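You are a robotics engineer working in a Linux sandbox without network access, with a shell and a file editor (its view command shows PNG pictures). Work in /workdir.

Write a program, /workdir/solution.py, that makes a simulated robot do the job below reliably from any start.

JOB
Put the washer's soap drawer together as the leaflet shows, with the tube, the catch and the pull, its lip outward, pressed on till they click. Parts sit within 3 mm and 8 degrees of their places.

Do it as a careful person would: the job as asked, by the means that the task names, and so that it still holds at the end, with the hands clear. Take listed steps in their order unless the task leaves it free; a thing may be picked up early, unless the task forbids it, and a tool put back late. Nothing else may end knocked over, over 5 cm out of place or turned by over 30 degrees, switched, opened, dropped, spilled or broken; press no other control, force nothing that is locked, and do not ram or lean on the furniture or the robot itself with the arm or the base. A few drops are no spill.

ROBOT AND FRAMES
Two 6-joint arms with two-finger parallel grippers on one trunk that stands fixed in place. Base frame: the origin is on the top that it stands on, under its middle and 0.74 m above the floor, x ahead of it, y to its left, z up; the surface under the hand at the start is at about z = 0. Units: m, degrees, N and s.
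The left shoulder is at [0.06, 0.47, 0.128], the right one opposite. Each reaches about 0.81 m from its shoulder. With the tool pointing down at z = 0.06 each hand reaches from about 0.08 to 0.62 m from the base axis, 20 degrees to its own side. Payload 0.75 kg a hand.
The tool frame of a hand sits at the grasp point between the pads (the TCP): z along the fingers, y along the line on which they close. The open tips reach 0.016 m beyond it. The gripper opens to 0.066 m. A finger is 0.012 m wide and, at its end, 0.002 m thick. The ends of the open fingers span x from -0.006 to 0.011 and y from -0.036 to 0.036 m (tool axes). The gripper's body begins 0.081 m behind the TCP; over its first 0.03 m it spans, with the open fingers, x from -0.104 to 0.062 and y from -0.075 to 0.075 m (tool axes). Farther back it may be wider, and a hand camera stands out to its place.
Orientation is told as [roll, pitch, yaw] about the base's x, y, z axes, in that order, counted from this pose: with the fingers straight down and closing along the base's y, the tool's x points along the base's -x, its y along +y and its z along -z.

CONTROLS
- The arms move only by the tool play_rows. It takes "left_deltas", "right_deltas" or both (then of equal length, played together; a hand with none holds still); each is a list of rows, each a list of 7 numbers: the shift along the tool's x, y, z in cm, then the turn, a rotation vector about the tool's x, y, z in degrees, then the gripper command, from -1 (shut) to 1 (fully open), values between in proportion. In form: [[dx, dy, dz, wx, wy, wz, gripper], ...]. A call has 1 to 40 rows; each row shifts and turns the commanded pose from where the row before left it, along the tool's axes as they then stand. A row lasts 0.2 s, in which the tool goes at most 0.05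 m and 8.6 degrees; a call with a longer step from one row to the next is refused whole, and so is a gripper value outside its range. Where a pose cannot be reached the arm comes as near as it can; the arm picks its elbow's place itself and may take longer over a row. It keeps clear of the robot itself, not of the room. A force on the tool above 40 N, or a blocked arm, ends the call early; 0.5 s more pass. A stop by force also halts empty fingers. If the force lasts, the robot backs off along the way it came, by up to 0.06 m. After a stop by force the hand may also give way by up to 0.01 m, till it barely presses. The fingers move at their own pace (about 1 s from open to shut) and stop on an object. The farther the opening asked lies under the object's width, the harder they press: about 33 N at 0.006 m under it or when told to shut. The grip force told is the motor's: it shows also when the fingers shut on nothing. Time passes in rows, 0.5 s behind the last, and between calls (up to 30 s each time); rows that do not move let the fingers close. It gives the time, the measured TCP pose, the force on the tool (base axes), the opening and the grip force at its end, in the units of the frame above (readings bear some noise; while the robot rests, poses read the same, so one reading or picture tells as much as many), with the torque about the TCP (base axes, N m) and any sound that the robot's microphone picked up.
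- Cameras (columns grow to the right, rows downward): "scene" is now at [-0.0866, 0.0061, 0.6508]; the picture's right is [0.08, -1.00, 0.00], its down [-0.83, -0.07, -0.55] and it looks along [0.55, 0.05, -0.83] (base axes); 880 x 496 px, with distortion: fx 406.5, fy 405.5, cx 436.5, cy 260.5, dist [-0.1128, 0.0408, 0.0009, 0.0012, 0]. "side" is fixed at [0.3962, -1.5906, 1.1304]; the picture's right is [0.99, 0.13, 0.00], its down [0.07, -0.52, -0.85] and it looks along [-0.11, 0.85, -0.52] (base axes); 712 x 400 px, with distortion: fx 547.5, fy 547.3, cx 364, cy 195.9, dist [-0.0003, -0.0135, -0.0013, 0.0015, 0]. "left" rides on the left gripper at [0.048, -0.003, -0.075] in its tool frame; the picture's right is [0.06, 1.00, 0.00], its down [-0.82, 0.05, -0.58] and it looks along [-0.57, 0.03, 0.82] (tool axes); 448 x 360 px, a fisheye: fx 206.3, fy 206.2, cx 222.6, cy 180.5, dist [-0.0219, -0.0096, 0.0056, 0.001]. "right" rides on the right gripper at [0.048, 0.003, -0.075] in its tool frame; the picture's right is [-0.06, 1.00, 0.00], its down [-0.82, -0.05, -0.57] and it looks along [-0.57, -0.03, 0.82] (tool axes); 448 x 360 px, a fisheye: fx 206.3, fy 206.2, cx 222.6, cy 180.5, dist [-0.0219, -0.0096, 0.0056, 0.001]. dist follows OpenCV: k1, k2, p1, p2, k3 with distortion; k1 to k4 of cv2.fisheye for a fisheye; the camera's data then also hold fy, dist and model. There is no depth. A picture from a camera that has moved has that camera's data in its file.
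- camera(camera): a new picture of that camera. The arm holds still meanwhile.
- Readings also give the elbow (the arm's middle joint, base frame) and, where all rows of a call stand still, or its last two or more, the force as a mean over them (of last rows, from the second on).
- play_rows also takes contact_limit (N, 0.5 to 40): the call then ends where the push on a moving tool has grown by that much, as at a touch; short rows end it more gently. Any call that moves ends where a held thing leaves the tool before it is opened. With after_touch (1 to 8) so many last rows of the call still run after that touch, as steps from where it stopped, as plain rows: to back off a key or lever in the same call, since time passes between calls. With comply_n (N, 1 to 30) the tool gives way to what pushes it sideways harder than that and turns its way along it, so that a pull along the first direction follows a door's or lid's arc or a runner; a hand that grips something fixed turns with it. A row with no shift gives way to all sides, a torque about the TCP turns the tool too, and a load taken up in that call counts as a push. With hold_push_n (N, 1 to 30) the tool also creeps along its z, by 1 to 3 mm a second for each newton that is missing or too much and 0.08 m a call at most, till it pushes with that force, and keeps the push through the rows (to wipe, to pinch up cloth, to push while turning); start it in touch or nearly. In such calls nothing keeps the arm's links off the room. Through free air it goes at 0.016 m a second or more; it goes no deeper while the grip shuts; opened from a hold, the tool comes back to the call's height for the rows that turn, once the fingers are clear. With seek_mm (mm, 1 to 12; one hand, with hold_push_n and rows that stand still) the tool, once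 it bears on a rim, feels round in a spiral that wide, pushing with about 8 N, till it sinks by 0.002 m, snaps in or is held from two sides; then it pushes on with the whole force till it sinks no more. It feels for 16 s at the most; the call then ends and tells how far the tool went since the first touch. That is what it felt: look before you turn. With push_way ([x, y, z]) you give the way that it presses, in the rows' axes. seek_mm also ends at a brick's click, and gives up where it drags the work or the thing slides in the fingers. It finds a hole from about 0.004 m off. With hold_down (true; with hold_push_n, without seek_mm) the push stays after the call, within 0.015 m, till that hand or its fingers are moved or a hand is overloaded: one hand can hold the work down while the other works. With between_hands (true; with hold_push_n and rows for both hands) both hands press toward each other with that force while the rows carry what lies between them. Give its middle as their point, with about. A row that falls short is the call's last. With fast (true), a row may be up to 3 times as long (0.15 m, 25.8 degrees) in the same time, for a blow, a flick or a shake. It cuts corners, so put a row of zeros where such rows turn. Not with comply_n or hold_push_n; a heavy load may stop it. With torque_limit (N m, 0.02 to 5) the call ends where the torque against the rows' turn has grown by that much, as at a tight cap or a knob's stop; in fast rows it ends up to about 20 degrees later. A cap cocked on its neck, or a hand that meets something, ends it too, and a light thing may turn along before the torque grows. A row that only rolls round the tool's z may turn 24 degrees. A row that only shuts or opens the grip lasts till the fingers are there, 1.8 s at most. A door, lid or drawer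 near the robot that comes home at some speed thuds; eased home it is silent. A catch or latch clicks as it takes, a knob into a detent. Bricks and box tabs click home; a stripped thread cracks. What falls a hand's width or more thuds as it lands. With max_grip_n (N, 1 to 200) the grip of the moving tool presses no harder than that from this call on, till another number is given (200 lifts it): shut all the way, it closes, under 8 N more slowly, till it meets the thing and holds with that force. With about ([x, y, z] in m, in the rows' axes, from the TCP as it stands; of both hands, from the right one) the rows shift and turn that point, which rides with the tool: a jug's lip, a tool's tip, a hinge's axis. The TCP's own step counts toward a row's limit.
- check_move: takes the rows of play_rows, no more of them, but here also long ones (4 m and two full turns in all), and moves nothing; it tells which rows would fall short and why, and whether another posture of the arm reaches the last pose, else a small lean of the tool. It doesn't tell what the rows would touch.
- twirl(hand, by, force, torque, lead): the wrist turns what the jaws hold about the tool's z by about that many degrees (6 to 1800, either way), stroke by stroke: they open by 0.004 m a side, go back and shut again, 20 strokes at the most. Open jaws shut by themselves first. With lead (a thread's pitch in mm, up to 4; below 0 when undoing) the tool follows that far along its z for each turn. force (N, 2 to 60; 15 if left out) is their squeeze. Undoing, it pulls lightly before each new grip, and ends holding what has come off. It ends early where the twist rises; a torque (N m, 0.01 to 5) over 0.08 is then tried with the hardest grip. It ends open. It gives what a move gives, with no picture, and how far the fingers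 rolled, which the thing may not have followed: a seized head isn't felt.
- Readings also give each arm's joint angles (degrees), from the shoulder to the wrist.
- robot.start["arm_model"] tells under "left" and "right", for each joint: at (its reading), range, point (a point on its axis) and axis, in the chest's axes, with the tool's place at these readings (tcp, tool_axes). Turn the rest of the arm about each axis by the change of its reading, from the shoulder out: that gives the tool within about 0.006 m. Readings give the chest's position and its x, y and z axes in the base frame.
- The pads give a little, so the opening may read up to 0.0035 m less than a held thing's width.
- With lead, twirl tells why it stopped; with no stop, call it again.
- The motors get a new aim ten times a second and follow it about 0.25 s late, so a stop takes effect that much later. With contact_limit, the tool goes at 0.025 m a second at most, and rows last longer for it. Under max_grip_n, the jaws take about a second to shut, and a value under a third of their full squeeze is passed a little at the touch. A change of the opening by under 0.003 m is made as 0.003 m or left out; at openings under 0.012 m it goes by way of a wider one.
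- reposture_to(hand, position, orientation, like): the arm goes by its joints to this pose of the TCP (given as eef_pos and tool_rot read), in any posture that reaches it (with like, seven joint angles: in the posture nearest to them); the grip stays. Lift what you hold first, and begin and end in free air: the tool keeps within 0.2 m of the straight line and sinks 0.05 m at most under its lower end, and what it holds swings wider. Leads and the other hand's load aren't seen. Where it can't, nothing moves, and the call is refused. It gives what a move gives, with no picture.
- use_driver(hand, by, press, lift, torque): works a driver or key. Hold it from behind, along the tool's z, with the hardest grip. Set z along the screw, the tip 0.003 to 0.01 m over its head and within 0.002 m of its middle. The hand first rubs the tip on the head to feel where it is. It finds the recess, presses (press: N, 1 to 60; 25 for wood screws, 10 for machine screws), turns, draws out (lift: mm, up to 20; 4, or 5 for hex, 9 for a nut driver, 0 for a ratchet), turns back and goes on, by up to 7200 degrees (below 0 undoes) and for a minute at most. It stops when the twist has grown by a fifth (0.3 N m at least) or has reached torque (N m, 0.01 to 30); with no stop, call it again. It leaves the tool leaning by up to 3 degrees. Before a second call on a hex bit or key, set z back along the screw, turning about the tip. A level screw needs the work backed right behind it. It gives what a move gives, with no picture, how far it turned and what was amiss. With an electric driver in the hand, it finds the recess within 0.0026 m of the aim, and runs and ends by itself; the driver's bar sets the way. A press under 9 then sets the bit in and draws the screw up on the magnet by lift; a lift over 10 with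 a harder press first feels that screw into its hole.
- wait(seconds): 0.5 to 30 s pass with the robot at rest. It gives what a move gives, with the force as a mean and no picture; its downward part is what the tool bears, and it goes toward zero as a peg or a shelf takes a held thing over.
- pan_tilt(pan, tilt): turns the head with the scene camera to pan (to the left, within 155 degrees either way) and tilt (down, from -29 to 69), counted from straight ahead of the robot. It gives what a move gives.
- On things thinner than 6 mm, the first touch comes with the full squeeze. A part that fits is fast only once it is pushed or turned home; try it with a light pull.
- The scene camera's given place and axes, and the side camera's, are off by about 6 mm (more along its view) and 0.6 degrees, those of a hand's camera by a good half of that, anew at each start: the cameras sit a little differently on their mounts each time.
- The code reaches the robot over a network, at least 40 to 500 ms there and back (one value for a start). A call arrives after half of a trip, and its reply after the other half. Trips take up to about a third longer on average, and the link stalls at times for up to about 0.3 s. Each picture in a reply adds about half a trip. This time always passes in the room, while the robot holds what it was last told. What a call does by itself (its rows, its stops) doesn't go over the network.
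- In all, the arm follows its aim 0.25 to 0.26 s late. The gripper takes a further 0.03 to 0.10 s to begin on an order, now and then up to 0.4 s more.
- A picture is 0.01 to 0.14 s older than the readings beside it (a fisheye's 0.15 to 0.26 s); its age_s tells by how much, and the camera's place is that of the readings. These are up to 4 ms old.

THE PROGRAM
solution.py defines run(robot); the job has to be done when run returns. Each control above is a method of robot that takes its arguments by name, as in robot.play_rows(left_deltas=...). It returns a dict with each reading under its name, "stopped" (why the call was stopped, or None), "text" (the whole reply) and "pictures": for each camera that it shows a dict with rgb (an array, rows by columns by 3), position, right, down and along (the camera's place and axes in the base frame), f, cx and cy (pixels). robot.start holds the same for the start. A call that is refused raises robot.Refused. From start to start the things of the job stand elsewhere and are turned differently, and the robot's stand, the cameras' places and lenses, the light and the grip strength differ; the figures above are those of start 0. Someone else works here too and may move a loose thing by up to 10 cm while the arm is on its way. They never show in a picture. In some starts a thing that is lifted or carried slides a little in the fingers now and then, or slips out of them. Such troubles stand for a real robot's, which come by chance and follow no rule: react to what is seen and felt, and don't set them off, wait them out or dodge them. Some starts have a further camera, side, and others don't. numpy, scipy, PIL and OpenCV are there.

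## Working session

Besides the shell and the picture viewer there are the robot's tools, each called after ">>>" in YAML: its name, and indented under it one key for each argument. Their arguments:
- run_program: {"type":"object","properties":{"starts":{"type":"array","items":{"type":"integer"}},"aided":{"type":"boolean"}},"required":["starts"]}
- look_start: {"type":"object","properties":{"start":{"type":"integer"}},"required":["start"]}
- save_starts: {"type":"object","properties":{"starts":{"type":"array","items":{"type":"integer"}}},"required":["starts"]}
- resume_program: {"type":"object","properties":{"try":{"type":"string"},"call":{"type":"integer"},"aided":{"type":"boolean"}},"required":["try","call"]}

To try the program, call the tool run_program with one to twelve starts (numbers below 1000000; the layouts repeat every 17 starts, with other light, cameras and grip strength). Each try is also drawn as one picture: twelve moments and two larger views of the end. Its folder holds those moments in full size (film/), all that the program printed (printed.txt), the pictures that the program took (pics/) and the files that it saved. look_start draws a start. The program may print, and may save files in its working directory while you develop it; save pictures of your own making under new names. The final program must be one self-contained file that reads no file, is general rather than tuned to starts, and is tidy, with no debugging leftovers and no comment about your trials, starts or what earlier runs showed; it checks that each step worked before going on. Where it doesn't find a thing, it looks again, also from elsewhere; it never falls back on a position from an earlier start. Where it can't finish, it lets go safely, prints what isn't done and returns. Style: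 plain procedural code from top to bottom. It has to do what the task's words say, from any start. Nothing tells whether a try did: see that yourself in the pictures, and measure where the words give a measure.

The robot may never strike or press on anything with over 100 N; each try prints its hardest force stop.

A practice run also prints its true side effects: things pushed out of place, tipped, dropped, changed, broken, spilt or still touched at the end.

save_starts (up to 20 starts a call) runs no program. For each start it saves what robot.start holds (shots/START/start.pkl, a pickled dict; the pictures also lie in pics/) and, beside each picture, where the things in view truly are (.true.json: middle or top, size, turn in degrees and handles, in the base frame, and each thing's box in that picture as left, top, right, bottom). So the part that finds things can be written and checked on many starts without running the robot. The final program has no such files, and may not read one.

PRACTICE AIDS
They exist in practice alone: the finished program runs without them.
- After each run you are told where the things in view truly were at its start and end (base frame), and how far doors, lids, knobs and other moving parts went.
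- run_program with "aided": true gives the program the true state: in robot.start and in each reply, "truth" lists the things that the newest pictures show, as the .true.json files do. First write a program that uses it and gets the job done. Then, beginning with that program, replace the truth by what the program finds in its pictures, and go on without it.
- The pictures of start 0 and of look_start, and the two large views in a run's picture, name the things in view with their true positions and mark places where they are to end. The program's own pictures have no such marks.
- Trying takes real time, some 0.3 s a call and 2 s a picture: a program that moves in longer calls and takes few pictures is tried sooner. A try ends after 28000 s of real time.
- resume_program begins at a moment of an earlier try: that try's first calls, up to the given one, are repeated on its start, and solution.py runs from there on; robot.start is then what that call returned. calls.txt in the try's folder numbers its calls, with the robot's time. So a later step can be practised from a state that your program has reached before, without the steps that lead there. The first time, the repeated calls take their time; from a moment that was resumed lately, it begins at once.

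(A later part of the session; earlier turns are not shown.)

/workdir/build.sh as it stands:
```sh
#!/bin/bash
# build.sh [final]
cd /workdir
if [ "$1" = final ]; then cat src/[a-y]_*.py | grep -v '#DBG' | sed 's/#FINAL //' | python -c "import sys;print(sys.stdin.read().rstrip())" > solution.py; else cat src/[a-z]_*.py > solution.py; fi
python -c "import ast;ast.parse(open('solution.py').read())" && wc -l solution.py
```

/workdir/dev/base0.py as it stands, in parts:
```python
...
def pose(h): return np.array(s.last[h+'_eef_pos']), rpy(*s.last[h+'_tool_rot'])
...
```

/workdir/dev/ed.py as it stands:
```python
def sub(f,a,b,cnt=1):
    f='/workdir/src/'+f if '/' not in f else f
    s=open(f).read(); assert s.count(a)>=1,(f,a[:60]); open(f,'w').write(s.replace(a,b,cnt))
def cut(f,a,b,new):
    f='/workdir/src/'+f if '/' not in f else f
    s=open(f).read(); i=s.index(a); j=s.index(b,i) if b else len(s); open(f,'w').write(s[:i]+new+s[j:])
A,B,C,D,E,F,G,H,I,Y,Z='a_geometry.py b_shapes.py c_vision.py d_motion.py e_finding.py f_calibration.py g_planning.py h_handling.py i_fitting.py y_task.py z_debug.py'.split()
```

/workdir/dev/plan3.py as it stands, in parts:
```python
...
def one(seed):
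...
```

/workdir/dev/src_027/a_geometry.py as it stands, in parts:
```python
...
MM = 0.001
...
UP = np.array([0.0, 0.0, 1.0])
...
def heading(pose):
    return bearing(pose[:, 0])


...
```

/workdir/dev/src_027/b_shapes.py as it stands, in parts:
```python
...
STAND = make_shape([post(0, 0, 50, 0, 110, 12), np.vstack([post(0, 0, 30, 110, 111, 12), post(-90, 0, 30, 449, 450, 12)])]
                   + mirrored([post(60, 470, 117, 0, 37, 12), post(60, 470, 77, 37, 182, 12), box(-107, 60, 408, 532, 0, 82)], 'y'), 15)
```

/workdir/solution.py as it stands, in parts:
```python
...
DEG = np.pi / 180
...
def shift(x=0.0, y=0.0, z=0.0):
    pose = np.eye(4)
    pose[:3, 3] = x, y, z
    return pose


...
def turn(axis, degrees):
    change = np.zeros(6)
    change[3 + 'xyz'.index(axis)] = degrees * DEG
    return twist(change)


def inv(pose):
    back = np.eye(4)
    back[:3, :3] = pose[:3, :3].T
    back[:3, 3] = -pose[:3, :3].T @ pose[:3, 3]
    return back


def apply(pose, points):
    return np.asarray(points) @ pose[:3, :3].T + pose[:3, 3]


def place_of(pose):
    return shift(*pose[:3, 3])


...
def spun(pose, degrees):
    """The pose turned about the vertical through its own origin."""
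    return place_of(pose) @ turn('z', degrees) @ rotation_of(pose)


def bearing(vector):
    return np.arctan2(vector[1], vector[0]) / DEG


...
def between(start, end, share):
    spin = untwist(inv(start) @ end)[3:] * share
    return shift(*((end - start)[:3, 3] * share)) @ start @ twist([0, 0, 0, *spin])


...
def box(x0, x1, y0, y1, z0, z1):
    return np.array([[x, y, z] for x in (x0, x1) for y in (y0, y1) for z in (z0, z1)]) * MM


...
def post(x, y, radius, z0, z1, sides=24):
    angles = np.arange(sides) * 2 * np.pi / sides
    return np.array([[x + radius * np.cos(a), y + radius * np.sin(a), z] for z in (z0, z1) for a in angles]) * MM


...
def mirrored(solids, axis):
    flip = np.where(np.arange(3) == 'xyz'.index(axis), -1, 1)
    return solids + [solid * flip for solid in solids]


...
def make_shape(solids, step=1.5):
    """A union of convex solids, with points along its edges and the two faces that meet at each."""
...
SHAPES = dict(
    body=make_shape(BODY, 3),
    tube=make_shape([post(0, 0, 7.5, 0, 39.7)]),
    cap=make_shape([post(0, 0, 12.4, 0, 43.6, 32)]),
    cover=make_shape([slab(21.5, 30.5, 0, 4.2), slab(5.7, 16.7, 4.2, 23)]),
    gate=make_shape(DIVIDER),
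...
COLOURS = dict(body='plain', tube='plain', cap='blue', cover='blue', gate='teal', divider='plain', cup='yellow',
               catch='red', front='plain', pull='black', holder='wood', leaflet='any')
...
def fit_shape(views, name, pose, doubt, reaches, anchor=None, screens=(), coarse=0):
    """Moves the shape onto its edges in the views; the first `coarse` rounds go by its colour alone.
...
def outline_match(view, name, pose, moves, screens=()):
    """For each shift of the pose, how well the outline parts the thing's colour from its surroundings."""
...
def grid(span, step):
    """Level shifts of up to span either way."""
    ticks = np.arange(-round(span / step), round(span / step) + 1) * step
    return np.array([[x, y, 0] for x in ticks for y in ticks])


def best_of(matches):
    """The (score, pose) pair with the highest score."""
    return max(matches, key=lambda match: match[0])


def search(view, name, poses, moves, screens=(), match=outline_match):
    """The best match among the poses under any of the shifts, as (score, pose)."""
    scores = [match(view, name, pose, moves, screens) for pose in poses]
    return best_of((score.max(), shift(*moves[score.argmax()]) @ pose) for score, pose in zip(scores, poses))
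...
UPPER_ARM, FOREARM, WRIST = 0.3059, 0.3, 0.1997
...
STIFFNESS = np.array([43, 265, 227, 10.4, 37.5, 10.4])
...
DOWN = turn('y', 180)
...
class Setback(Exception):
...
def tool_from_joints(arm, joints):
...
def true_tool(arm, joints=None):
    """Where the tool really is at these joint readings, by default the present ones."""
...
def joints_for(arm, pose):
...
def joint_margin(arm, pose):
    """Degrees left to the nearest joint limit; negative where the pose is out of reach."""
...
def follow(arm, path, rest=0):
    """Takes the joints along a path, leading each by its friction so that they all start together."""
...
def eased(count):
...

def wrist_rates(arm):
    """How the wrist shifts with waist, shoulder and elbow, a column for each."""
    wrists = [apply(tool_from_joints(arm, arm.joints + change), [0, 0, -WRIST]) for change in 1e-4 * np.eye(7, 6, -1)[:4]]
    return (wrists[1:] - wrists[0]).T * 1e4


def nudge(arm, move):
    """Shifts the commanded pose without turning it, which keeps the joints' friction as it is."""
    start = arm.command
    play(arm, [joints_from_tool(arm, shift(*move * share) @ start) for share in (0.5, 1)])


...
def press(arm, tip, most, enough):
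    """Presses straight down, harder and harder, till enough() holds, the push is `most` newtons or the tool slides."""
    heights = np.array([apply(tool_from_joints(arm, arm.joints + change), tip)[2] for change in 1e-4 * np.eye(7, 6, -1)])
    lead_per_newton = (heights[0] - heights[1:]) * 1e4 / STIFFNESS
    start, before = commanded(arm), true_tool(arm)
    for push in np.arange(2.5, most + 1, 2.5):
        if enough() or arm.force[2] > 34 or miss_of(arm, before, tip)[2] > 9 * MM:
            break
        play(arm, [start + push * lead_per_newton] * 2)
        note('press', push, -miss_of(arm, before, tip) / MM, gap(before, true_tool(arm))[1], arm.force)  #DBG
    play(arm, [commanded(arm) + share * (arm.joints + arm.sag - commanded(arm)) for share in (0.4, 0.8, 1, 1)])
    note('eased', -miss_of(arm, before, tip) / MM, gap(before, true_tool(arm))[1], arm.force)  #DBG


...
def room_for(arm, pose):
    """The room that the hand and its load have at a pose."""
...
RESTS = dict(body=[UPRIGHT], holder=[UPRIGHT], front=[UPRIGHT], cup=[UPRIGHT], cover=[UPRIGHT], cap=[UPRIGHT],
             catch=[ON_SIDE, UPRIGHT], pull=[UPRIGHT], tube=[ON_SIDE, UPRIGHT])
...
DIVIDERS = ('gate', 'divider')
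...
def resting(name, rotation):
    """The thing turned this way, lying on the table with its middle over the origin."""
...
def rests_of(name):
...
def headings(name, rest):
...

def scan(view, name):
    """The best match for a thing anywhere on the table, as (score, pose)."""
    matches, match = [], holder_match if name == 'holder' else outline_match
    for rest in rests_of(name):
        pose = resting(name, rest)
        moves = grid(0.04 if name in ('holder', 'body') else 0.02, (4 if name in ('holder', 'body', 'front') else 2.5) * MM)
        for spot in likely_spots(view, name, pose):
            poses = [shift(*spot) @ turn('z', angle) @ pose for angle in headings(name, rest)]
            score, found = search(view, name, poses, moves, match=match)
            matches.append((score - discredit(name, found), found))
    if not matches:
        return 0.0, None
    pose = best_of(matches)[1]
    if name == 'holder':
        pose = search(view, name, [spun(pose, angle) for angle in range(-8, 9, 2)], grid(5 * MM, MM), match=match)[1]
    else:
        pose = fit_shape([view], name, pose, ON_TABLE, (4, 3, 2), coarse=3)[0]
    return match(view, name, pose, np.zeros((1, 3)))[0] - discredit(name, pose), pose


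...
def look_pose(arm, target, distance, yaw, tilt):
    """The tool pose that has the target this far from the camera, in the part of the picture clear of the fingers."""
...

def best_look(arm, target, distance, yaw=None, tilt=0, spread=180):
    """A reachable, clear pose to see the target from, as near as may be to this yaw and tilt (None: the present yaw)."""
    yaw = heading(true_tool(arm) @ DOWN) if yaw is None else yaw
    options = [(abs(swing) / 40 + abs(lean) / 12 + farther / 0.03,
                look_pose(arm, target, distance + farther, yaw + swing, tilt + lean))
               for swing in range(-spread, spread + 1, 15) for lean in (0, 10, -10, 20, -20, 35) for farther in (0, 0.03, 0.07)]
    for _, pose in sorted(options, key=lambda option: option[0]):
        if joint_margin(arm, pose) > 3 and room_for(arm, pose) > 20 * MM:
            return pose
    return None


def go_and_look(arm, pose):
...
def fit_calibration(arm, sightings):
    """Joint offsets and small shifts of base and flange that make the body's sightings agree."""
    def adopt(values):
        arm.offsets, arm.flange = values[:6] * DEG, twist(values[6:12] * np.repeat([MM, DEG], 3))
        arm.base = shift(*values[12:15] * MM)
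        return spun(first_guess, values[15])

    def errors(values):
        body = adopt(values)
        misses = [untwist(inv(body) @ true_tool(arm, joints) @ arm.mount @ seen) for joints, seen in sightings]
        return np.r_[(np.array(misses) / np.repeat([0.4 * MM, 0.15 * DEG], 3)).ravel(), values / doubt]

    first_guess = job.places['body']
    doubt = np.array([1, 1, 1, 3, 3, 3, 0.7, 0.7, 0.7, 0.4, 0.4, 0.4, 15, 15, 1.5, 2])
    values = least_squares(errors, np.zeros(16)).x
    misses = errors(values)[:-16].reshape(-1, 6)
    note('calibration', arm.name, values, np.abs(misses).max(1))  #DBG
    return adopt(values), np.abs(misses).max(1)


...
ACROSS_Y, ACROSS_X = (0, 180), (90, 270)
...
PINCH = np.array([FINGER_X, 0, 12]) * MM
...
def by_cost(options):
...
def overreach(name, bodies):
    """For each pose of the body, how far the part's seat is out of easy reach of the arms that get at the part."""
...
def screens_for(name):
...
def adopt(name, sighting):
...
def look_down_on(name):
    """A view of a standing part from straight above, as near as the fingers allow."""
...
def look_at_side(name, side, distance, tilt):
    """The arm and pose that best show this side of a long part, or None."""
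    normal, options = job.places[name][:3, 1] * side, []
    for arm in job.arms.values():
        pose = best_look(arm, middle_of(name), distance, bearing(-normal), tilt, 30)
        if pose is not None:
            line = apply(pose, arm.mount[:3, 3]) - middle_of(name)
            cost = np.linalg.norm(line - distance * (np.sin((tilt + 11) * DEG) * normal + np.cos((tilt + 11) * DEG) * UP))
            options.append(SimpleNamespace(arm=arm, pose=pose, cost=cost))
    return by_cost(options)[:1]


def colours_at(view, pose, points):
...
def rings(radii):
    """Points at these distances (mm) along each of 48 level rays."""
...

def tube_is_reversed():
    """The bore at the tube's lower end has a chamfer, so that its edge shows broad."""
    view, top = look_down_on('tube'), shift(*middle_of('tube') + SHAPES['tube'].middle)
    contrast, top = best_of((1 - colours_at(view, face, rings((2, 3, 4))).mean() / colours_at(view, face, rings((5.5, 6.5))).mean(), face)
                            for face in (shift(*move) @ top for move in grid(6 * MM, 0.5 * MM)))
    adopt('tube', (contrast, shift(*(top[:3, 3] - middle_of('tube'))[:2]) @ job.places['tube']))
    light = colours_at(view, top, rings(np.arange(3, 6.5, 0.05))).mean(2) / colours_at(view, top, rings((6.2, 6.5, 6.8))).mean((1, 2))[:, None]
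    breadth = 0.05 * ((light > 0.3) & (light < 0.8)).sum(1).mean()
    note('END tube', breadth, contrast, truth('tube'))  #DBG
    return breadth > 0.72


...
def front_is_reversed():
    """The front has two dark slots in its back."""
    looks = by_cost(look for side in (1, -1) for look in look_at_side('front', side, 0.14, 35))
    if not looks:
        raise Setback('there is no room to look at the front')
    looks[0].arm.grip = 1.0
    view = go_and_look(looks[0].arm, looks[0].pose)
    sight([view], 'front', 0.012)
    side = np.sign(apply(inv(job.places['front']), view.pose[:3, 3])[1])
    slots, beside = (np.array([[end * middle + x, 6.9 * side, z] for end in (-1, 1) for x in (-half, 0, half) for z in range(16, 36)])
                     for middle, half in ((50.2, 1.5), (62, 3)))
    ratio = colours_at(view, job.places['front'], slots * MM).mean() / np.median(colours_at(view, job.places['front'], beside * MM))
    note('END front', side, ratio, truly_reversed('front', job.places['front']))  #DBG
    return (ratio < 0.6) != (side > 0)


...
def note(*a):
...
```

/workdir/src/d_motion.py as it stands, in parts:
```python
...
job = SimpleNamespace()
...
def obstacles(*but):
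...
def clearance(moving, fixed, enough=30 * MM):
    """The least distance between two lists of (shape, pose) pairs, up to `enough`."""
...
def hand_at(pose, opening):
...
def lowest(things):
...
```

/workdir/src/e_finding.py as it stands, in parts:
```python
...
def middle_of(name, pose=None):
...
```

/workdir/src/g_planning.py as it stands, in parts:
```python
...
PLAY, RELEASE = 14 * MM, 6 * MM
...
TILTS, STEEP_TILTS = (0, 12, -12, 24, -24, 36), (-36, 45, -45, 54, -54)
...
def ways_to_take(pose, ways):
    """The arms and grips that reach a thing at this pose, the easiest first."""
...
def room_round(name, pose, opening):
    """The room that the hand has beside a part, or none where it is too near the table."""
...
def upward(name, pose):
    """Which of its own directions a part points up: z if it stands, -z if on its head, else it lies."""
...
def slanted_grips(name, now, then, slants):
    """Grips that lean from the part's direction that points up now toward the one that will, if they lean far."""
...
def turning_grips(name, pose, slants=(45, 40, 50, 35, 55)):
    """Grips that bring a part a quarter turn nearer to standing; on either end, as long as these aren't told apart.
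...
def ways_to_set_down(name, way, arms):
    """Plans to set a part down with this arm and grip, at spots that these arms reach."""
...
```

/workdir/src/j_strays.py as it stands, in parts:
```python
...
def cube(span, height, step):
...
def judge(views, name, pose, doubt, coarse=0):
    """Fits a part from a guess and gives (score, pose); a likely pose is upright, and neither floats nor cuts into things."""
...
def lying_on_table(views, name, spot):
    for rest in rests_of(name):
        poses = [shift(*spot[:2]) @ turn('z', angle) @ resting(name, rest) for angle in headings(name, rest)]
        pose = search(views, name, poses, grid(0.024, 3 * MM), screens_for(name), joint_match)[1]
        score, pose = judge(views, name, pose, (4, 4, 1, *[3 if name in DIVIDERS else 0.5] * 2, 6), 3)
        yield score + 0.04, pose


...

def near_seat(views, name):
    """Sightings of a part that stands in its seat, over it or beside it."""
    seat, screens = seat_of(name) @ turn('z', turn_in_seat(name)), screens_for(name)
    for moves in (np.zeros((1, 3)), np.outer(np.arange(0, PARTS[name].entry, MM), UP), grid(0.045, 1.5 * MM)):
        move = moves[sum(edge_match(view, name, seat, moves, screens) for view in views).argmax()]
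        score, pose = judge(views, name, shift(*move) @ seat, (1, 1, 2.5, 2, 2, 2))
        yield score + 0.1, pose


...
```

```bash
cd /workdir && export OMP_NUM_THREADS=1 OPENBLAS_NUM_THREADS=1; cat > dev/t2.py <<'E'
exec(open('/workdir/dev/plan3.py').read().split("if __name__=='__main__':\n    seeds")[0])
for s in (514,441):
    _,_,lg=one(s); name=lg[-1].split()[1]; pose=job.places[name]
    print(s,round(heading(pose)),{k:(middle_of(k)[:2]/MM).round().tolist() for k in job.places if k not in job.fitted})
    def ls(gs): return [(w.arm.name[0],round(w.cost,1),round(room_round(name,pose@w.grip.pose,w.grip.width+PLAY)/MM,1)) for w in ways_to_take(pose,gs)[:10]]
    print(' turn',ls(turning_grips(name,pose))); now=upward(name,pose)
    for then in (UP,np.cross(now,UP)): print(' carry',ls(list(slanted_grips(name,now,then,TILTS+STEEP_TILTS))))
E
python dev/t2.py | sed 's/np.float64//g' | cut -c1-330
```

```text
514 -2 {'leaflet': [563.0, -50.0], 'body': [318.0, -33.0], 'holder': [352.0, 185.0], 'front': [129.0, 100.0], 'pull': [229.0, 413.0], 'catch': [120.0, -22.0]}
 turn []
 carry []
 carry [('l', (2.4), (-3.5)), ('r', (2.4), (-3.5)), ('l', (2.8), (-2.8)), ('r', (2.8), (-2.8)), ('l', (3.6), (-16.8)), ('r', (3.6), (-16.8)), ('l', (3.7), (-3.1)), ('r', (3.7), (-3.1)), ('l', (3.7), (-2.6)), ('r', (3.7), (-2.6))]
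441 -10 {'leaflet': [552.0, -26.0], 'body': [245.0, -18.0], 'holder': [325.0, 213.0], 'front': [81.0, 233.0], 'pull': [412.0, 395.0], 'catch': [70.0, -61.0]}
 turn []
 carry [('r', (10.3), 0.0)]
 carry [('r', (5.2), (-18.6)), ('r', (5.2), (-4.7)), ('r', (6.1), 0.0), ('r', (6.1), (-12.7)), ('l', (6.8), (-4.7)), ('r', (6.9), 0.0), ('r', (6.9), (-7.8)), ('l', (7.0), (-18.6)), ('r', (7.2), (2.5)), ('l', (7.6), (2.5))]
```

```bash
cd /workdir && export OMP_NUM_THREADS=1 OPENBLAS_NUM_THREADS=1; cat > dev/t2.py <<'E'
exec(open('/workdir/dev/plan3.py').read().split("if __name__=='__main__':\n    seeds")[0])
_,_,lg=one(514); name='catch'; pose=job.places[name]; now=upward(name,pose)
ws=ways_to_take(pose,list(slanted_grips(name,now,np.cross(now,UP),TILTS+STEEP_TILTS))); print(len(ws))
for w in ws[::2]:
    t=pose@w.grip.pose; h=hand_at(t,w.grip.width+PLAY)
    print(w.arm.name[0],round(w.cost,1),t[:3,2].round(2),t[:3,0].round(1),'stand',round(clearance(h,[(STAND,np.eye(4))])/MM),'others',round(clearance(h,obstacles(name)[1:])/MM),'low',round(lowest(h)/MM,1),len(list(ways_to_set_down(name,w,[w.arm]))))
E
python dev/t2.py | sed 's/np.float64//g' | cut -c1-200
```

```text
18
l 2.4 [-0.41  0.01 -0.91] [-0.9  0.   0.4] stand 30 others -4 low 4.4 38
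l 2.8 [-0.21  0.01 -0.98] [-1.   0.   0.2] stand 24 others -3 low 5.1 48
l 3.6 [-0.59  0.02 -0.81] [-0.8  0.   0.6] stand 30 others -17 low 3.9 14
l 3.7 [-0.41  0.01 -0.91] [ 0.9 -0.  -0.4] stand 25 others -3 low 4.4 46
l 3.7 [-0.59  0.02 -0.81] [ 0.8 -0.  -0.6] stand 30 others -3 low 3.9 43
r 4.5 [-0.71  0.02 -0.71] [-0.7  0.   0.7] stand 30 others -22 low 0.1 0
l 4.5 [-0.71  0.02 -0.71] [ 0.7 -0.  -0.7] stand 30 others -9 low 3.8 29
r 5.4 [-0.81  0.02 -0.59] [-0.6  0.   0.8] stand 30 others -23 low -21.9 0
l 5.7 [-0.81  0.02 -0.59] [ 0.6 -0.  -0.8] stand 30 others -13 low 3.7 25
```

```bash
cd /workdir && ./build.sh final && python - <<'E'
import ast,re,collections
s=open('solution.py').read(); t=ast.parse(s)
names=collections.Counter(n.id for n in ast.walk(t) if isinstance(n,ast.Name) and isinstance(n.ctx,ast.Load))
top=[n.name for n in t.body if isinstance(n,(ast.FunctionDef,ast.ClassDef))]+[x.id for n in t.body if isinstance(n,ast.Assign) for tg in n.targets for x in ast.walk(tg) if isinstance(x,ast.Name)]
print('unused top',[n for n in top if not names[n]], 'dup',[n for n,c in collections.Counter(top).items() if c>1])
import builtins
known=set(top)|set(dir(builtins))|{'cv2','np','SimpleNamespace','least_squares','ConvexHull','Rotation'}
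for f in t.body:
    if isinstance(f,ast.FunctionDef):
        st={n.id for n in ast.walk(f) if isinstance(n,ast.Name) and isinstance(n.ctx,ast.Store)}|{a.arg for a in ast.walk(f) if isinstance(a,ast.arg)}|{n.name for n in ast.walk(f) if isinstance(n,(ast.FunctionDef,ast.ExceptHandler)) and n is not f}
        ld={n.id for n in ast.walk(f) if isinstance(n,ast.Name) and isinstance(n.ctx,ast.Load)}
        if st-ld-{'_',None}: print('unused in',f.name,st-ld-{'_',None})
        if ld-st-known: print('UNDEFINED',f.name,ld-st-known)
        if st&set(top): print('shadows',f.name,st&set(top))
at=collections.Counter(n.attr for n in ast.walk(t) if isinstance(n,ast.Attribute) and isinstance(n.ctx,ast.Load))
kw={k.arg for n in ast.walk(t) if isinstance(n,ast.Call) and getattr(n.func,'id','')=='SimpleNamespace' for k in n.keywords}
print('unused attrs',[k for k in kw if k and not at[k]])
L=[(i+1,len(l)) for i,l in enumerate(s.split('\n')) if len(l)>120]; print(len(L))
E
grep -nE '^.{121,}$' src/[a-y]_*.py | grep -v '#DBG' | sed 's/^src\///' | cut -c1-200
```

```text
2002 solution.py
unused top ['run'] dup []
unused in holder_match {'screens'}
shadows fit_calibration {'adopt'}
unused attrs []
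41
b_shapes.py:109:STAND = make_shape([post(0, 0, 50, 0, 110, 12), np.vstack([post(0, 0, 30, 110, 111, 12), post(-90, 0, 30, 449, 450, 12)])]
b_shapes.py:110:                   + mirrored([post(60, 470, 117, 0, 37, 12), post(60, 470, 77, 37, 182, 12), box(-107, 60, 408, 532, 0, 82)], 'y'), 15)
c_vision.py:153:        change = np.linalg.solve((rates.T * trust) @ rates + np.diag(prior), (rates.T * trust) @ offsets - prior * so_far)
d_motion.py:34:    elbow = np.arccos(np.clip((x * x + y * y + z * z - UPPER_ARM ** 2 - FOREARM ** 2) / (2 * UPPER_ARM * FOREARM), -1, 1))
d_motion.py:142:    wrists = [apply(tool_from_joints(arm, arm.joints + change), [0, 0, -WRIST]) for change in 1e-4 * np.eye(7, 6, -1)[:4]]
d_motion.py:214:    heights = np.array([apply(tool_from_joints(arm, arm.joints + change), tip)[2] for change in 1e-4 * np.eye(7, 6, -1)])
e_finding.py:62:             & (depth > (0.25 if name == 'holder' else 0.6) * narrow) & (depth < 1.3 * np.hypot(narrow, half[2]) + 3 * MM))
e_finding.py:69:    return 0.22 * sum(other == name and np.linalg.norm(place - middle_of(name, pose)) < 0.03 for other, place in job.absent)
e_finding.py:74:    return {name: pose @ slot for name, slot in HOLDER_SLOTS.items() if name not in job.fitted and name not in job.strayed}
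e_finding.py:80:    return np.mean([outline_match(view, one, things[one], moves, [(SHAPES[other], things[other]) for other in things if other != one])
e_finding.py:89:        moves = grid(0.04 if name in ('holder', 'body') else 0.02, (4 if name in ('holder', 'body', 'front') else 2.5) * MM)
e_finding.py:150:        others = ['leaflet'] if name == 'body' else [other for other in job.places if other not in (*missing, *DIVIDERS)]
f_calibration.py:53:    """A reachable, clear pose to see the target from, as near as may be to this yaw and tilt (None: the present yaw)."""
f_calibration.py:57:               for swing in range(-spread, spread + 1, 15) for lean in (0, 10, -10, 20, -20, 35) for farther in (0, 0.03, 0.07)]
g_planning.py:12:DIVIDER_PINCHES = [((0, 0, 43.5), ACROSS_Y, 11.4)] + [((0, y, z), ACROSS_X, 29.8) for y, z in ((0, 43.5), (3, 46), (-3, 46))]
g_planning.py:47:    """A cost for working at this pose, which grows near the arm's limits, near the robot itself and where a grip has failed."""
g_planning.py:140:    point = (corners.min(0) + corners.max(0)) / 2 + 2 * MM * now + (0.15 * height if turning and height < 0.06 else 0) * then
g_planning.py:163:            if all(lowest(hand_at(resting(name, pointing_up(up)) @ grip.pose, grip.width)) > 2 * MM for up in (now, grip.up))]
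g_planning.py:222:    """A move that brings a part, the way it rests, to where the next step is easy; a long one may be held off its middle."""
g_planning.py:271:    costs += sum((overreach(other, ends) / 0.012).clip(0, 2) for other in PARTS if other in job.places and other not in job.fitted)
h_handling.py:55:    starts = [[shift(*spot) @ turn('z', angle) @ resting(name, rest) for angle in headings(name, rest)] for rest in RESTS[name]]
h_handling.py:68:    return go_and_look(arm, next((pose for pose in poses if joint_margin(arm, pose) > 3 and room_for(arm, pose) > 12 * MM), None))
h_handling.py:78:            cost = np.linalg.norm(line - distance * (np.sin((tilt + 11) * DEG) * normal + np.cos((tilt + 11) * DEG) * UP))
h_handling.py:96:    contrast, top = best_of((1 - colours_at(view, face, rings((2, 3, 4))).mean() / colours_at(view, face, rings((5.5, 6.5))).mean(), face)
h_handling.py:99:    light = colours_at(view, top, rings(np.arange(3, 6.5, 0.05))).mean(2) / colours_at(view, top, rings((6.2, 6.5, 6.8))).mean((1, 2))[:, None]
h_handling.py:123:    slots, beside = (np.array([[end * middle + x, 6.9 * side, z] for end in (-1, 1) for x in (-half, 0, half) for z in range(16, 36)])
h_handling.py:125:    ratio = colours_at(view, job.places['front'], slots * MM).mean() / np.median(colours_at(view, job.places['front'], beside * MM))
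h_handling.py:157:        pose = search(view, 'body', [spun(pose, angle) for angle in np.arange(-9, 10, 1.5)], grid(0.016, MM), screens, edge_match)[1]
h_handling.py:159:    pose, found = fit_shape([view], 'body', pose, doubt, (4, 3, 2, 2), anchor=place_of(pose) @ shift(z=0.044), screens=screens)
h_handling.py:175:    fits = [fit_shape([view], arm.load, pose, (0.7, 0.4, 2.5, 1, 3, 1.5), (4, 3, 2, 2), anchor=anchor) for pose in starts]
h_handling.py:217:    aside = min((yaw + 90, yaw - 90), key=lambda angle: abs(joints_for(arm, look_pose(arm, middle_of(name), 0.16, angle, 10))[5]))
h_handling.py:238:    pose = fit_shape([view], name, tool @ arm.hold, (0.8, 0.5, 0.4, 1, 1, 1.5), (3, 2, 2), anchor=tool @ shift(*PINCH))[0]
h_handling.py:284:    follow(arm, [joints_for(arm, shift(z=3 * MM) @ between(start, plan.end, share) @ inv(hold)) for share in eased(count)], 1)
i_fitting.py:13:        pose, found = fit_shape([view], 'front', front, (0.6, 0.6, 0.1, 0.05, 0.05, 0.3), (3, 2, 2), anchor=front @ shift(z=0.056))
i_fitting.py:120:        fits = [fit_shape(views, name, pose, (0.8, 0.8, 2.5, 1.5, 1.5, 1.5), (4, 3, 2, 2), screens=screens) for pose in (seat, high)]
j_strays.py:51:    """Fits a part from a guess and gives (score, pose); a likely pose is upright, and neither floats nor cuts into things."""
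j_strays.py:74:    poses = [shift(*spot[:2], 0.036) @ turn('z', heading(job.places[name]) + angle) @ turn('y', tilt) @ turn('z', spin) @ shift(*-SHAPES[name].middle)
j_strays.py:77:    return [judge(views, name, pose, (4, 4, 4, 8, 8, 8), 3) for _, pose in sorted(matches, key=lambda match: -match[0])[:14]]
j_strays.py:95:    if any(distance_to(SHAPES[other], apply(inv(job.places[other]), [spot])) < 0.035 for other in ('body', 'holder') if other in job.places):
j_strays.py:115:    if clearance([(SHAPES[name], job.places[name])], [(SHAPES[other], job.places[other]) for other in ('body', *job.fitted)]) < 3 * MM:
y_task.py:49:    """Sets down what a hand still holds where it was taken from, notes what has slipped out, and lifts the hands clear."""
```

```bash
cd /workdir && python - <<'E'
import re,glob,numpy as np
M=[]
for f in glob.glob('runs/0[23]*/notes.txt'):
    t=open(f).read()
    for blk in re.split(r'VERDICT pull',t)[:-1]:
        pl=[np.array(m[1].split(),float) for m in re.finditer(r'END pull \[([^\]]*)\]',blk.split('CHECKPOINT')[-1])]
        if pl: M.append((round(abs(pl[-1][0]-pl[-1][1]),2),len(pl),[round(float(p[0]-p[1]),2) for p in pl],f[5:-10]))
print(len(M)); print(*sorted(M)[:8],sep='\n')
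E
grep -h "VERDICT pull" runs/0[23]*/notes.txt | awk '{print $NF}' | sort | uniq -c
cat > dev/e.py <<'E'
import sys; sys.path.insert(0,'dev')
from ed import *
J='j_strays.py'
cut(B,"STAND = make_shape(","\n\n",'''# The head's post and the feet of the arms.
STAND = make_shape([post(0, 0, 50, 0, 110, 12),
                    np.vstack([post(0, 0, 30, 110, 111, 12), post(-90, 0, 30, 449, 450, 12)])]
                   + mirrored([post(60, 470, 117, 0, 37, 12), post(60, 470, 77, 37, 182, 12),
                               box(-107, 60, 408, 532, 0, 82)], 'y'), 15)''')
sub(C,"""        change = np.linalg.solve((rates.T * trust) @ rates + np.diag(prior), (rates.T * trust) @ offsets - prior * so_far)
""","""        weighted = rates.T * trust
        change = np.linalg.solve(weighted @ rates + np.diag(prior), weighted @ offsets - prior * so_far)
""")
sub(D,"""    elbow = np.arccos(np.clip((x * x + y * y + z * z - UPPER_ARM ** 2 - FOREARM ** 2) / (2 * UPPER_ARM * FOREARM), -1, 1))
""","""    cosine = (x * x + y * y + z * z - UPPER_ARM ** 2 - FOREARM ** 2) / (2 * UPPER_ARM * FOREARM)
    elbow = np.arccos(np.clip(cosine, -1, 1))
""")
cut(D,"def wrist_rates(arm):","def nudge",'''def joint_rates(arm, point):
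    """How a point of the tool shifts with the joints, a column for each."""
    points = [apply(tool_from_joints(arm, arm.joints + change), point) for change in 1e-4 * np.eye(7, 6, -1)]
    return (points[1:] - points[0]).T * 1e4


def wrist_rates(arm):
    """How the wrist shifts with waist, shoulder and elbow."""
    return joint_rates(arm, [0, 0, -WRIST])[:, :3]


''')
cut(D,"    heights = np.array([apply(tool_from_joints","    start, before = commanded","    lead_per_newton = -joint_rates(arm, tip)[2] / STIFFNESS\n")
sub(E,"""             & (depth > (0.25 if name == 'holder' else 0.6) * narrow) & (depth < 1.3 * np.hypot(narrow, half[2]) + 3 * MM))
""","""             & (depth > (0.25 if name == 'holder' else 0.6) * narrow)
             & (depth < 1.3 * np.hypot(narrow, half[2]) + 3 * MM))
""")
sub(E,"""    return 0.22 * sum(other == name and np.linalg.norm(place - middle_of(name, pose)) < 0.03 for other, place in job.absent)
""","""    middle = middle_of(name, pose)
    return 0.22 * sum(other == name and np.linalg.norm(place - middle) < 0.03 for other, place in job.absent)
""")
sub(E,"if name not in job.fitted and name not in job.strayed}","if name not in (*job.fitted, *job.strayed)}")
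cut(E,"    return np.mean([outline_match(view, one","\n\n\ndef scan","""    screens_of = {one: [*screens, *((SHAPES[other], things[other]) for other in things if other != one)]
                  for one in things}
    return np.mean([outline_match(view, one, things[one], moves, screens_of[one]) for one in things], 0)""")
sub(E,"""    for rest in rests_of(name):
        pose = resting(name, rest)
        moves = grid(0.04 if name in ('holder', 'body') else 0.02, (4 if name in ('holder', 'body', 'front') else 2.5) * MM)
""","""    moves = grid(*dict(holder=(0.04, 4 * MM), body=(0.04, 4 * MM), front=(0.02, 4 * MM)).get(name, (0.02, 2.5 * MM)))
    for rest in rests_of(name):
        pose = resting(name, rest)
""")
sub(E,"""        others = ['leaflet'] if name == 'body' else [other for other in job.places if other not in (*missing, *DIVIDERS)]
        if COLOURS[name] in ('yellow', 'wood'):
""","""        others = [other for other in job.places if other not in (*missing, *DIVIDERS)]
        if name == 'body':
            others = ['leaflet']
        elif COLOURS[name] in ('yellow', 'wood'):
""")
sub(F,'''def best_look(arm, target, distance, yaw=None, tilt=0, spread=180):
    """A reachable, clear pose to see the target from, as near as may be to this yaw and tilt (None: the present yaw)."""
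    yaw = heading(true_tool(arm) @ DOWN) if yaw is None else yaw
''','''def best_look(arm, target, distance, yaw, tilt, spread=180):
    """A reachable, clear pose to see the target from, as near as may be to this yaw and tilt."""
''')
sub(F,"for swing in range(-spread, spread + 1, 15) for lean in (0, 10, -10, 20, -20, 35) for farther in (0, 0.03, 0.07)]","for swing in range(-spread, spread + 1, 15)\n               for lean in (0, 10, -10, 20, -20, 35) for farther in (0, 0.03, 0.07)]")
sub(F,"    def adopt(values):","    def try_out(values):"); sub(F,"body = adopt(values)","body = try_out(values)"); sub(F,"return adopt(values),","return try_out(values),")
sub(G,"DIVIDER_PINCHES = [((0, 0, 43.5), ACROSS_Y, 11.4)] + [((0, y, z), ACROSS_X, 29.8) for y, z in ((0, 43.5), (3, 46), (-3, 46))]",
"DIVIDER_PINCHES = [((0, 0, 43.5), ACROSS_Y, 11.4), ((0, 0, 43.5), ACROSS_X, 29.8),\n                   ((0, 3, 46), ACROSS_X, 29.8), ((0, -3, 46), ACROSS_X, 29.8)]")
sub(G,"A cost for working at this pose, which grows near the arm's limits, near the robot itself and where a grip has failed.","A cost for working at this pose; it grows near the arm's limits, near the robot and where a grip has failed.")
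sub(G,"""    point = (corners.min(0) + corners.max(0)) / 2 + 2 * MM * now + (0.15 * height if turning and height < 0.06 else 0) * then
""","""    rise = 0.15 * height if turning and height < 0.06 else 0.0
    point = (corners.min(0) + corners.max(0)) / 2 + 2 * MM * now + rise * then
""")
sub(G,"""grip.pose, grip.width)) > 2 * MM for up in (now, grip.up))]""","""grip.pose, grip.width)) > 2 * MM
                   for up in (now, grip.up))]""")
sub(G,"A move that brings a part, the way it rests, to where the next step is easy; a long one may be held off its middle.","A move that brings a part, as it rests, to where the next step is easy; long ones may be held off the middle.")
sub(G,"""    costs += sum((overreach(other, ends) / 0.012).clip(0, 2) for other in PARTS if other in job.places and other not in job.fitted)
""","""    costs += sum((overreach(other, ends) / 0.012).clip(0, 2)
                 for other in PARTS if other in job.places and other not in job.fitted)
""")
sub(H,"for angle in headings(name, rest)] for rest in RESTS[name]]","for angle in headings(name, rest)]\n              for rest in RESTS[name]]")
sub(H,"""    return go_and_look(arm, next((pose for pose in poses if joint_margin(arm, pose) > 3 and room_for(arm, pose) > 12 * MM), None))
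""","""    clear = (pose for pose in poses if joint_margin(arm, pose) > 3 and room_for(arm, pose) > 12 * MM)
    return go_and_look(arm, next(clear, None))
""")
cut(H,"    normal, options = job.places[name][:3, 1] * side, []","    return by_cost(options)[:1]","""    normal, options = job.places[name][:3, 1] * side, []
    best_eye = middle_of(name) + distance * (np.sin((tilt + 11) * DEG) * normal + np.cos((tilt + 11) * DEG) * UP)
    for arm in job.arms.values():
        pose = best_look(arm, middle_of(name), distance, bearing(-normal), tilt, 30)
        if pose is not None:
            cost = np.linalg.norm(apply(pose, arm.mount[:3, 3]) - best_eye)
            options.append(SimpleNamespace(arm=arm, pose=pose, cost=cost))
""")
sub(H,"The arm and pose that best show this side of a long part, or None.","The arm and pose that best show this side of a long part, in a list that is empty if there are none.")
cut(H,"def tube_is_reversed","    note('END tube'",'''def ring_light(view, pose, radii):
    """The brightness at each point of these rings."""
    return colours_at(view, pose, rings(radii)).mean(2)


def tube_is_reversed():
    """The bore at the tube's lower end has a chamfer, so that its edge shows broad."""
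    view, top = look_down_on('tube'), shift(*middle_of('tube') + SHAPES['tube'].middle)
    contrast, top = best_of((1 - ring_light(view, end, (2, 3, 4)).mean() / ring_light(view, end, (5.5, 6.5)).mean(), end)
                            for end in (shift(*move) @ top for move in grid(6 * MM, 0.5 * MM)))
    adopt('tube', (contrast, shift(*(top[:3, 3] - middle_of('tube'))[:2]) @ job.places['tube']))
    light = ring_light(view, top, np.arange(3, 6.5, 0.05)) / ring_light(view, top, (6.2, 6.5, 6.8)).mean(1)[:, None]
    breadth = 0.05 * ((light > 0.3) & (light < 0.8)).sum(1).mean()
''')
sub(H,"""    contrast, top = best_of((1 - ring_light(view, end, (2, 3, 4)).mean() / ring_light(view, end, (5.5, 6.5)).mean(), end)
                            for end in (shift(*move) @ top for move in grid(6 * MM, 0.5 * MM)))
""","""    ends = [shift(*move) @ top for move in grid(6 * MM, 0.5 * MM)]
    contrasts = [1 - ring_light(view, end, (2, 3, 4)).mean() / ring_light(view, end, (5.5, 6.5)).mean() for end in ends]
    contrast, top = best_of(zip(contrasts, ends))
""")
cut(H,"    side = np.sign(apply(inv(job.places['front'])","    note('END front'","""    front = job.places['front']
    side = np.sign(apply(inv(front), view.pose[:3, 3])[1])
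    slots, beside = (np.array([[end * middle + x, 6.9 * side, z]
                               for end in (-1, 1) for x in (-half, 0, half) for z in range(16, 36)])
                     for middle, half in ((50.2, 1.5), (62, 3)))
    ratio = colours_at(view, front, slots * MM).mean() / np.median(colours_at(view, front, beside * MM))
""")
sub(H,"""        pose = search(view, 'body', [spun(pose, angle) for angle in np.arange(-9, 10, 1.5)], grid(0.016, MM), screens, edge_match)[1]
""","""        poses = [spun(pose, angle) for angle in np.arange(-9, 10, 1.5)]
        pose = search(view, 'body', poses, grid(0.016, MM), screens, edge_match)[1]
""")
sub(H,"anchor=place_of(pose) @ shift(z=0.044), screens=screens)","place_of(pose) @ shift(z=0.044), screens)")
sub(H,"(4, 3, 2, 2), anchor=anchor) for pose in starts]","(4, 3, 2, 2), anchor) for pose in starts]")
sub(H,"""    aside = min((yaw + 90, yaw - 90), key=lambda angle: abs(joints_for(arm, look_pose(arm, middle_of(name), 0.16, angle, 10))[5]))
""","""    aside = min((yaw + 90, yaw - 90),
                key=lambda angle: abs(joints_for(arm, look_pose(arm, middle_of(name), 0.16, angle, 10))[5]))
""")
sub(H,"(3, 2, 2), anchor=tool @ shift(*PINCH))[0]","(3, 2, 2), tool @ shift(*PINCH))[0]")
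sub(H,"""    follow(arm, [joints_for(arm, shift(z=3 * MM) @ between(start, plan.end, share) @ inv(hold)) for share in eased(count)], 1)
""","""    path = [shift(z=3 * MM) @ between(start, plan.end, share) @ inv(hold) for share in eased(count)]
    follow(arm, [joints_for(arm, pose) for pose in path], 1)
""")
sub(I,"""        pose, found = fit_shape([view], 'front', front, (0.6, 0.6, 0.1, 0.05, 0.05, 0.3), (3, 2, 2), anchor=front @ shift(z=0.056))
""","""        doubt = (0.6, 0.6, 0.1, 0.05, 0.05, 0.3)
        pose, found = fit_shape([view], 'front', front, doubt, (3, 2, 2), front @ shift(z=0.056))
""")
sub(I,"(4, 3, 2, 2), screens=screens) for pose in (seat, high)]","(4, 3, 2, 2), screens=screens)\n                for pose in (seat, high)]")
sub(J,"Fits a part from a guess and gives (score, pose); a likely pose is upright, and neither floats nor cuts into things.","Fits a part from a guess and gives (score, pose); a likely pose neither floats nor cuts into things.")
cut(J,"    poses = [shift(*spot[:2], 0.036) @ turn('z'","\n\n\ndef near_seat","""    centre = shift(*spot[:2], 0.036) @ turn('z', heading(job.places[name]))
    poses = [centre @ turn('z', angle) @ turn('y', tilt) @ turn('z', spin) @ shift(*-SHAPES[name].middle)
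             for tilt in range(0, 181, 30) for angle in range(0, 360, 30 if tilt % 180 else 360) for spin in spins]
    matches = [search(views, name, [pose], cube(0.02, 0.03, 5 * MM), screens_for(name), joint_match) for pose in poses]
    matches.sort(key=lambda match: -match[0])
    return [judge(views, name, pose, (4, 4, 4, 8, 8, 8), 3) for _, pose in matches[:14]]""")
sub(J,"[spot])) < 0.035 for other in ('body', 'holder') if other in job.places):","[spot])) < 0.035\n           for other in ('body', 'holder') if other in job.places):")
sub(J,"""    if clearance([(SHAPES[name], job.places[name])], [(SHAPES[other], job.places[other]) for other in ('body', *job.fitted)]) < 3 * MM:
""","""    drawer = [(SHAPES[other], job.places[other]) for other in ('body', *job.fitted)]
    if clearance([(SHAPES[name], job.places[name])], drawer) < 3 * MM:
""")
sub(Y,"Sets down what a hand still holds where it was taken from, notes what has slipped out, and lifts the hands clear.","Sets down what a hand still holds, notes what has slipped out, and lifts the hands clear.")
E
cp -r src dev/src_031b; python dev/e.py && ./build.sh final && grep -nE '^.{121,}$' solution.py | cut -c1-160; grep -n "best_look(" solution.py | cut -c1-150
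```

```text
59
(np.float64(0.0), 2, [0.01, 0.0], '030_start4')
(np.float64(0.01), 2, [0.01, 0.01], '030_start4')
(np.float64(0.02), 2, [-0.04, -0.02], '030_start4')
(np.float64(0.02), 2, [-0.02, -0.02], '030_start4')
(np.float64(0.03), 2, [-0.03, -0.03], '030_start4')
(np.float64(0.04), 2, [-0.04, -0.04], '030_start4')
(np.float64(0.05), 2, [-0.02, -0.05], '030_start4')
(np.float64(0.06), 2, [-0.03, -0.06], '030_start8')
      3 -0.10
      2 -0.20
      1 -1.00
      1 0.10
      1 0.20
     31 1.00
     23 None
2039 solution.py
945:            pose = best_look(arm, target, 0.27, bearing(target - arm.shoulder), 15, 45)
1017:def best_look(arm, target, distance, yaw, tilt, spread=180):
1062:        pose = best_look(arm, middle_of('body', body), 0.2, outward + yaw, tilt, 45)
1439:    view = go_and_look(arm, best_look(arm, middle_of(name), 0.16, bearing(spot - arm.shoulder), 15))
1463:        pose = best_look(arm, middle_of(name), distance, bearing(-normal), tilt, 30)
1606:        views.append(go_and_look(arm, best_look(arm, middle_of(name), 0.16, aside, 10)))
1779:        view = go_and_look(arm, best_look(arm, target, 0.16, bearing(target - arm.shoulder) + swing * arm.side, 25, 45))
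1936:    views = [go_and_look(arm, best_look(arm, spot, 0.18, bearing(spot - arm.shoulder) + swing, tilt, 45))
```

```bash
cd /workdir && ls && ./build.sh final && wc -l solution.py && python -m pyflakes solution.py 2>&1 | head; grep "VERDICT pull -1" runs/0[23]*/notes.txt | head
```

```text
build.sh
dev
pics
runs
shots
solution.py
src
start0
2039 solution.py
2039 solution.py
python3.13: No module named pyflakes
runs/021_start12/notes.txt:[642 1206s] VERDICT pull -1.00
```

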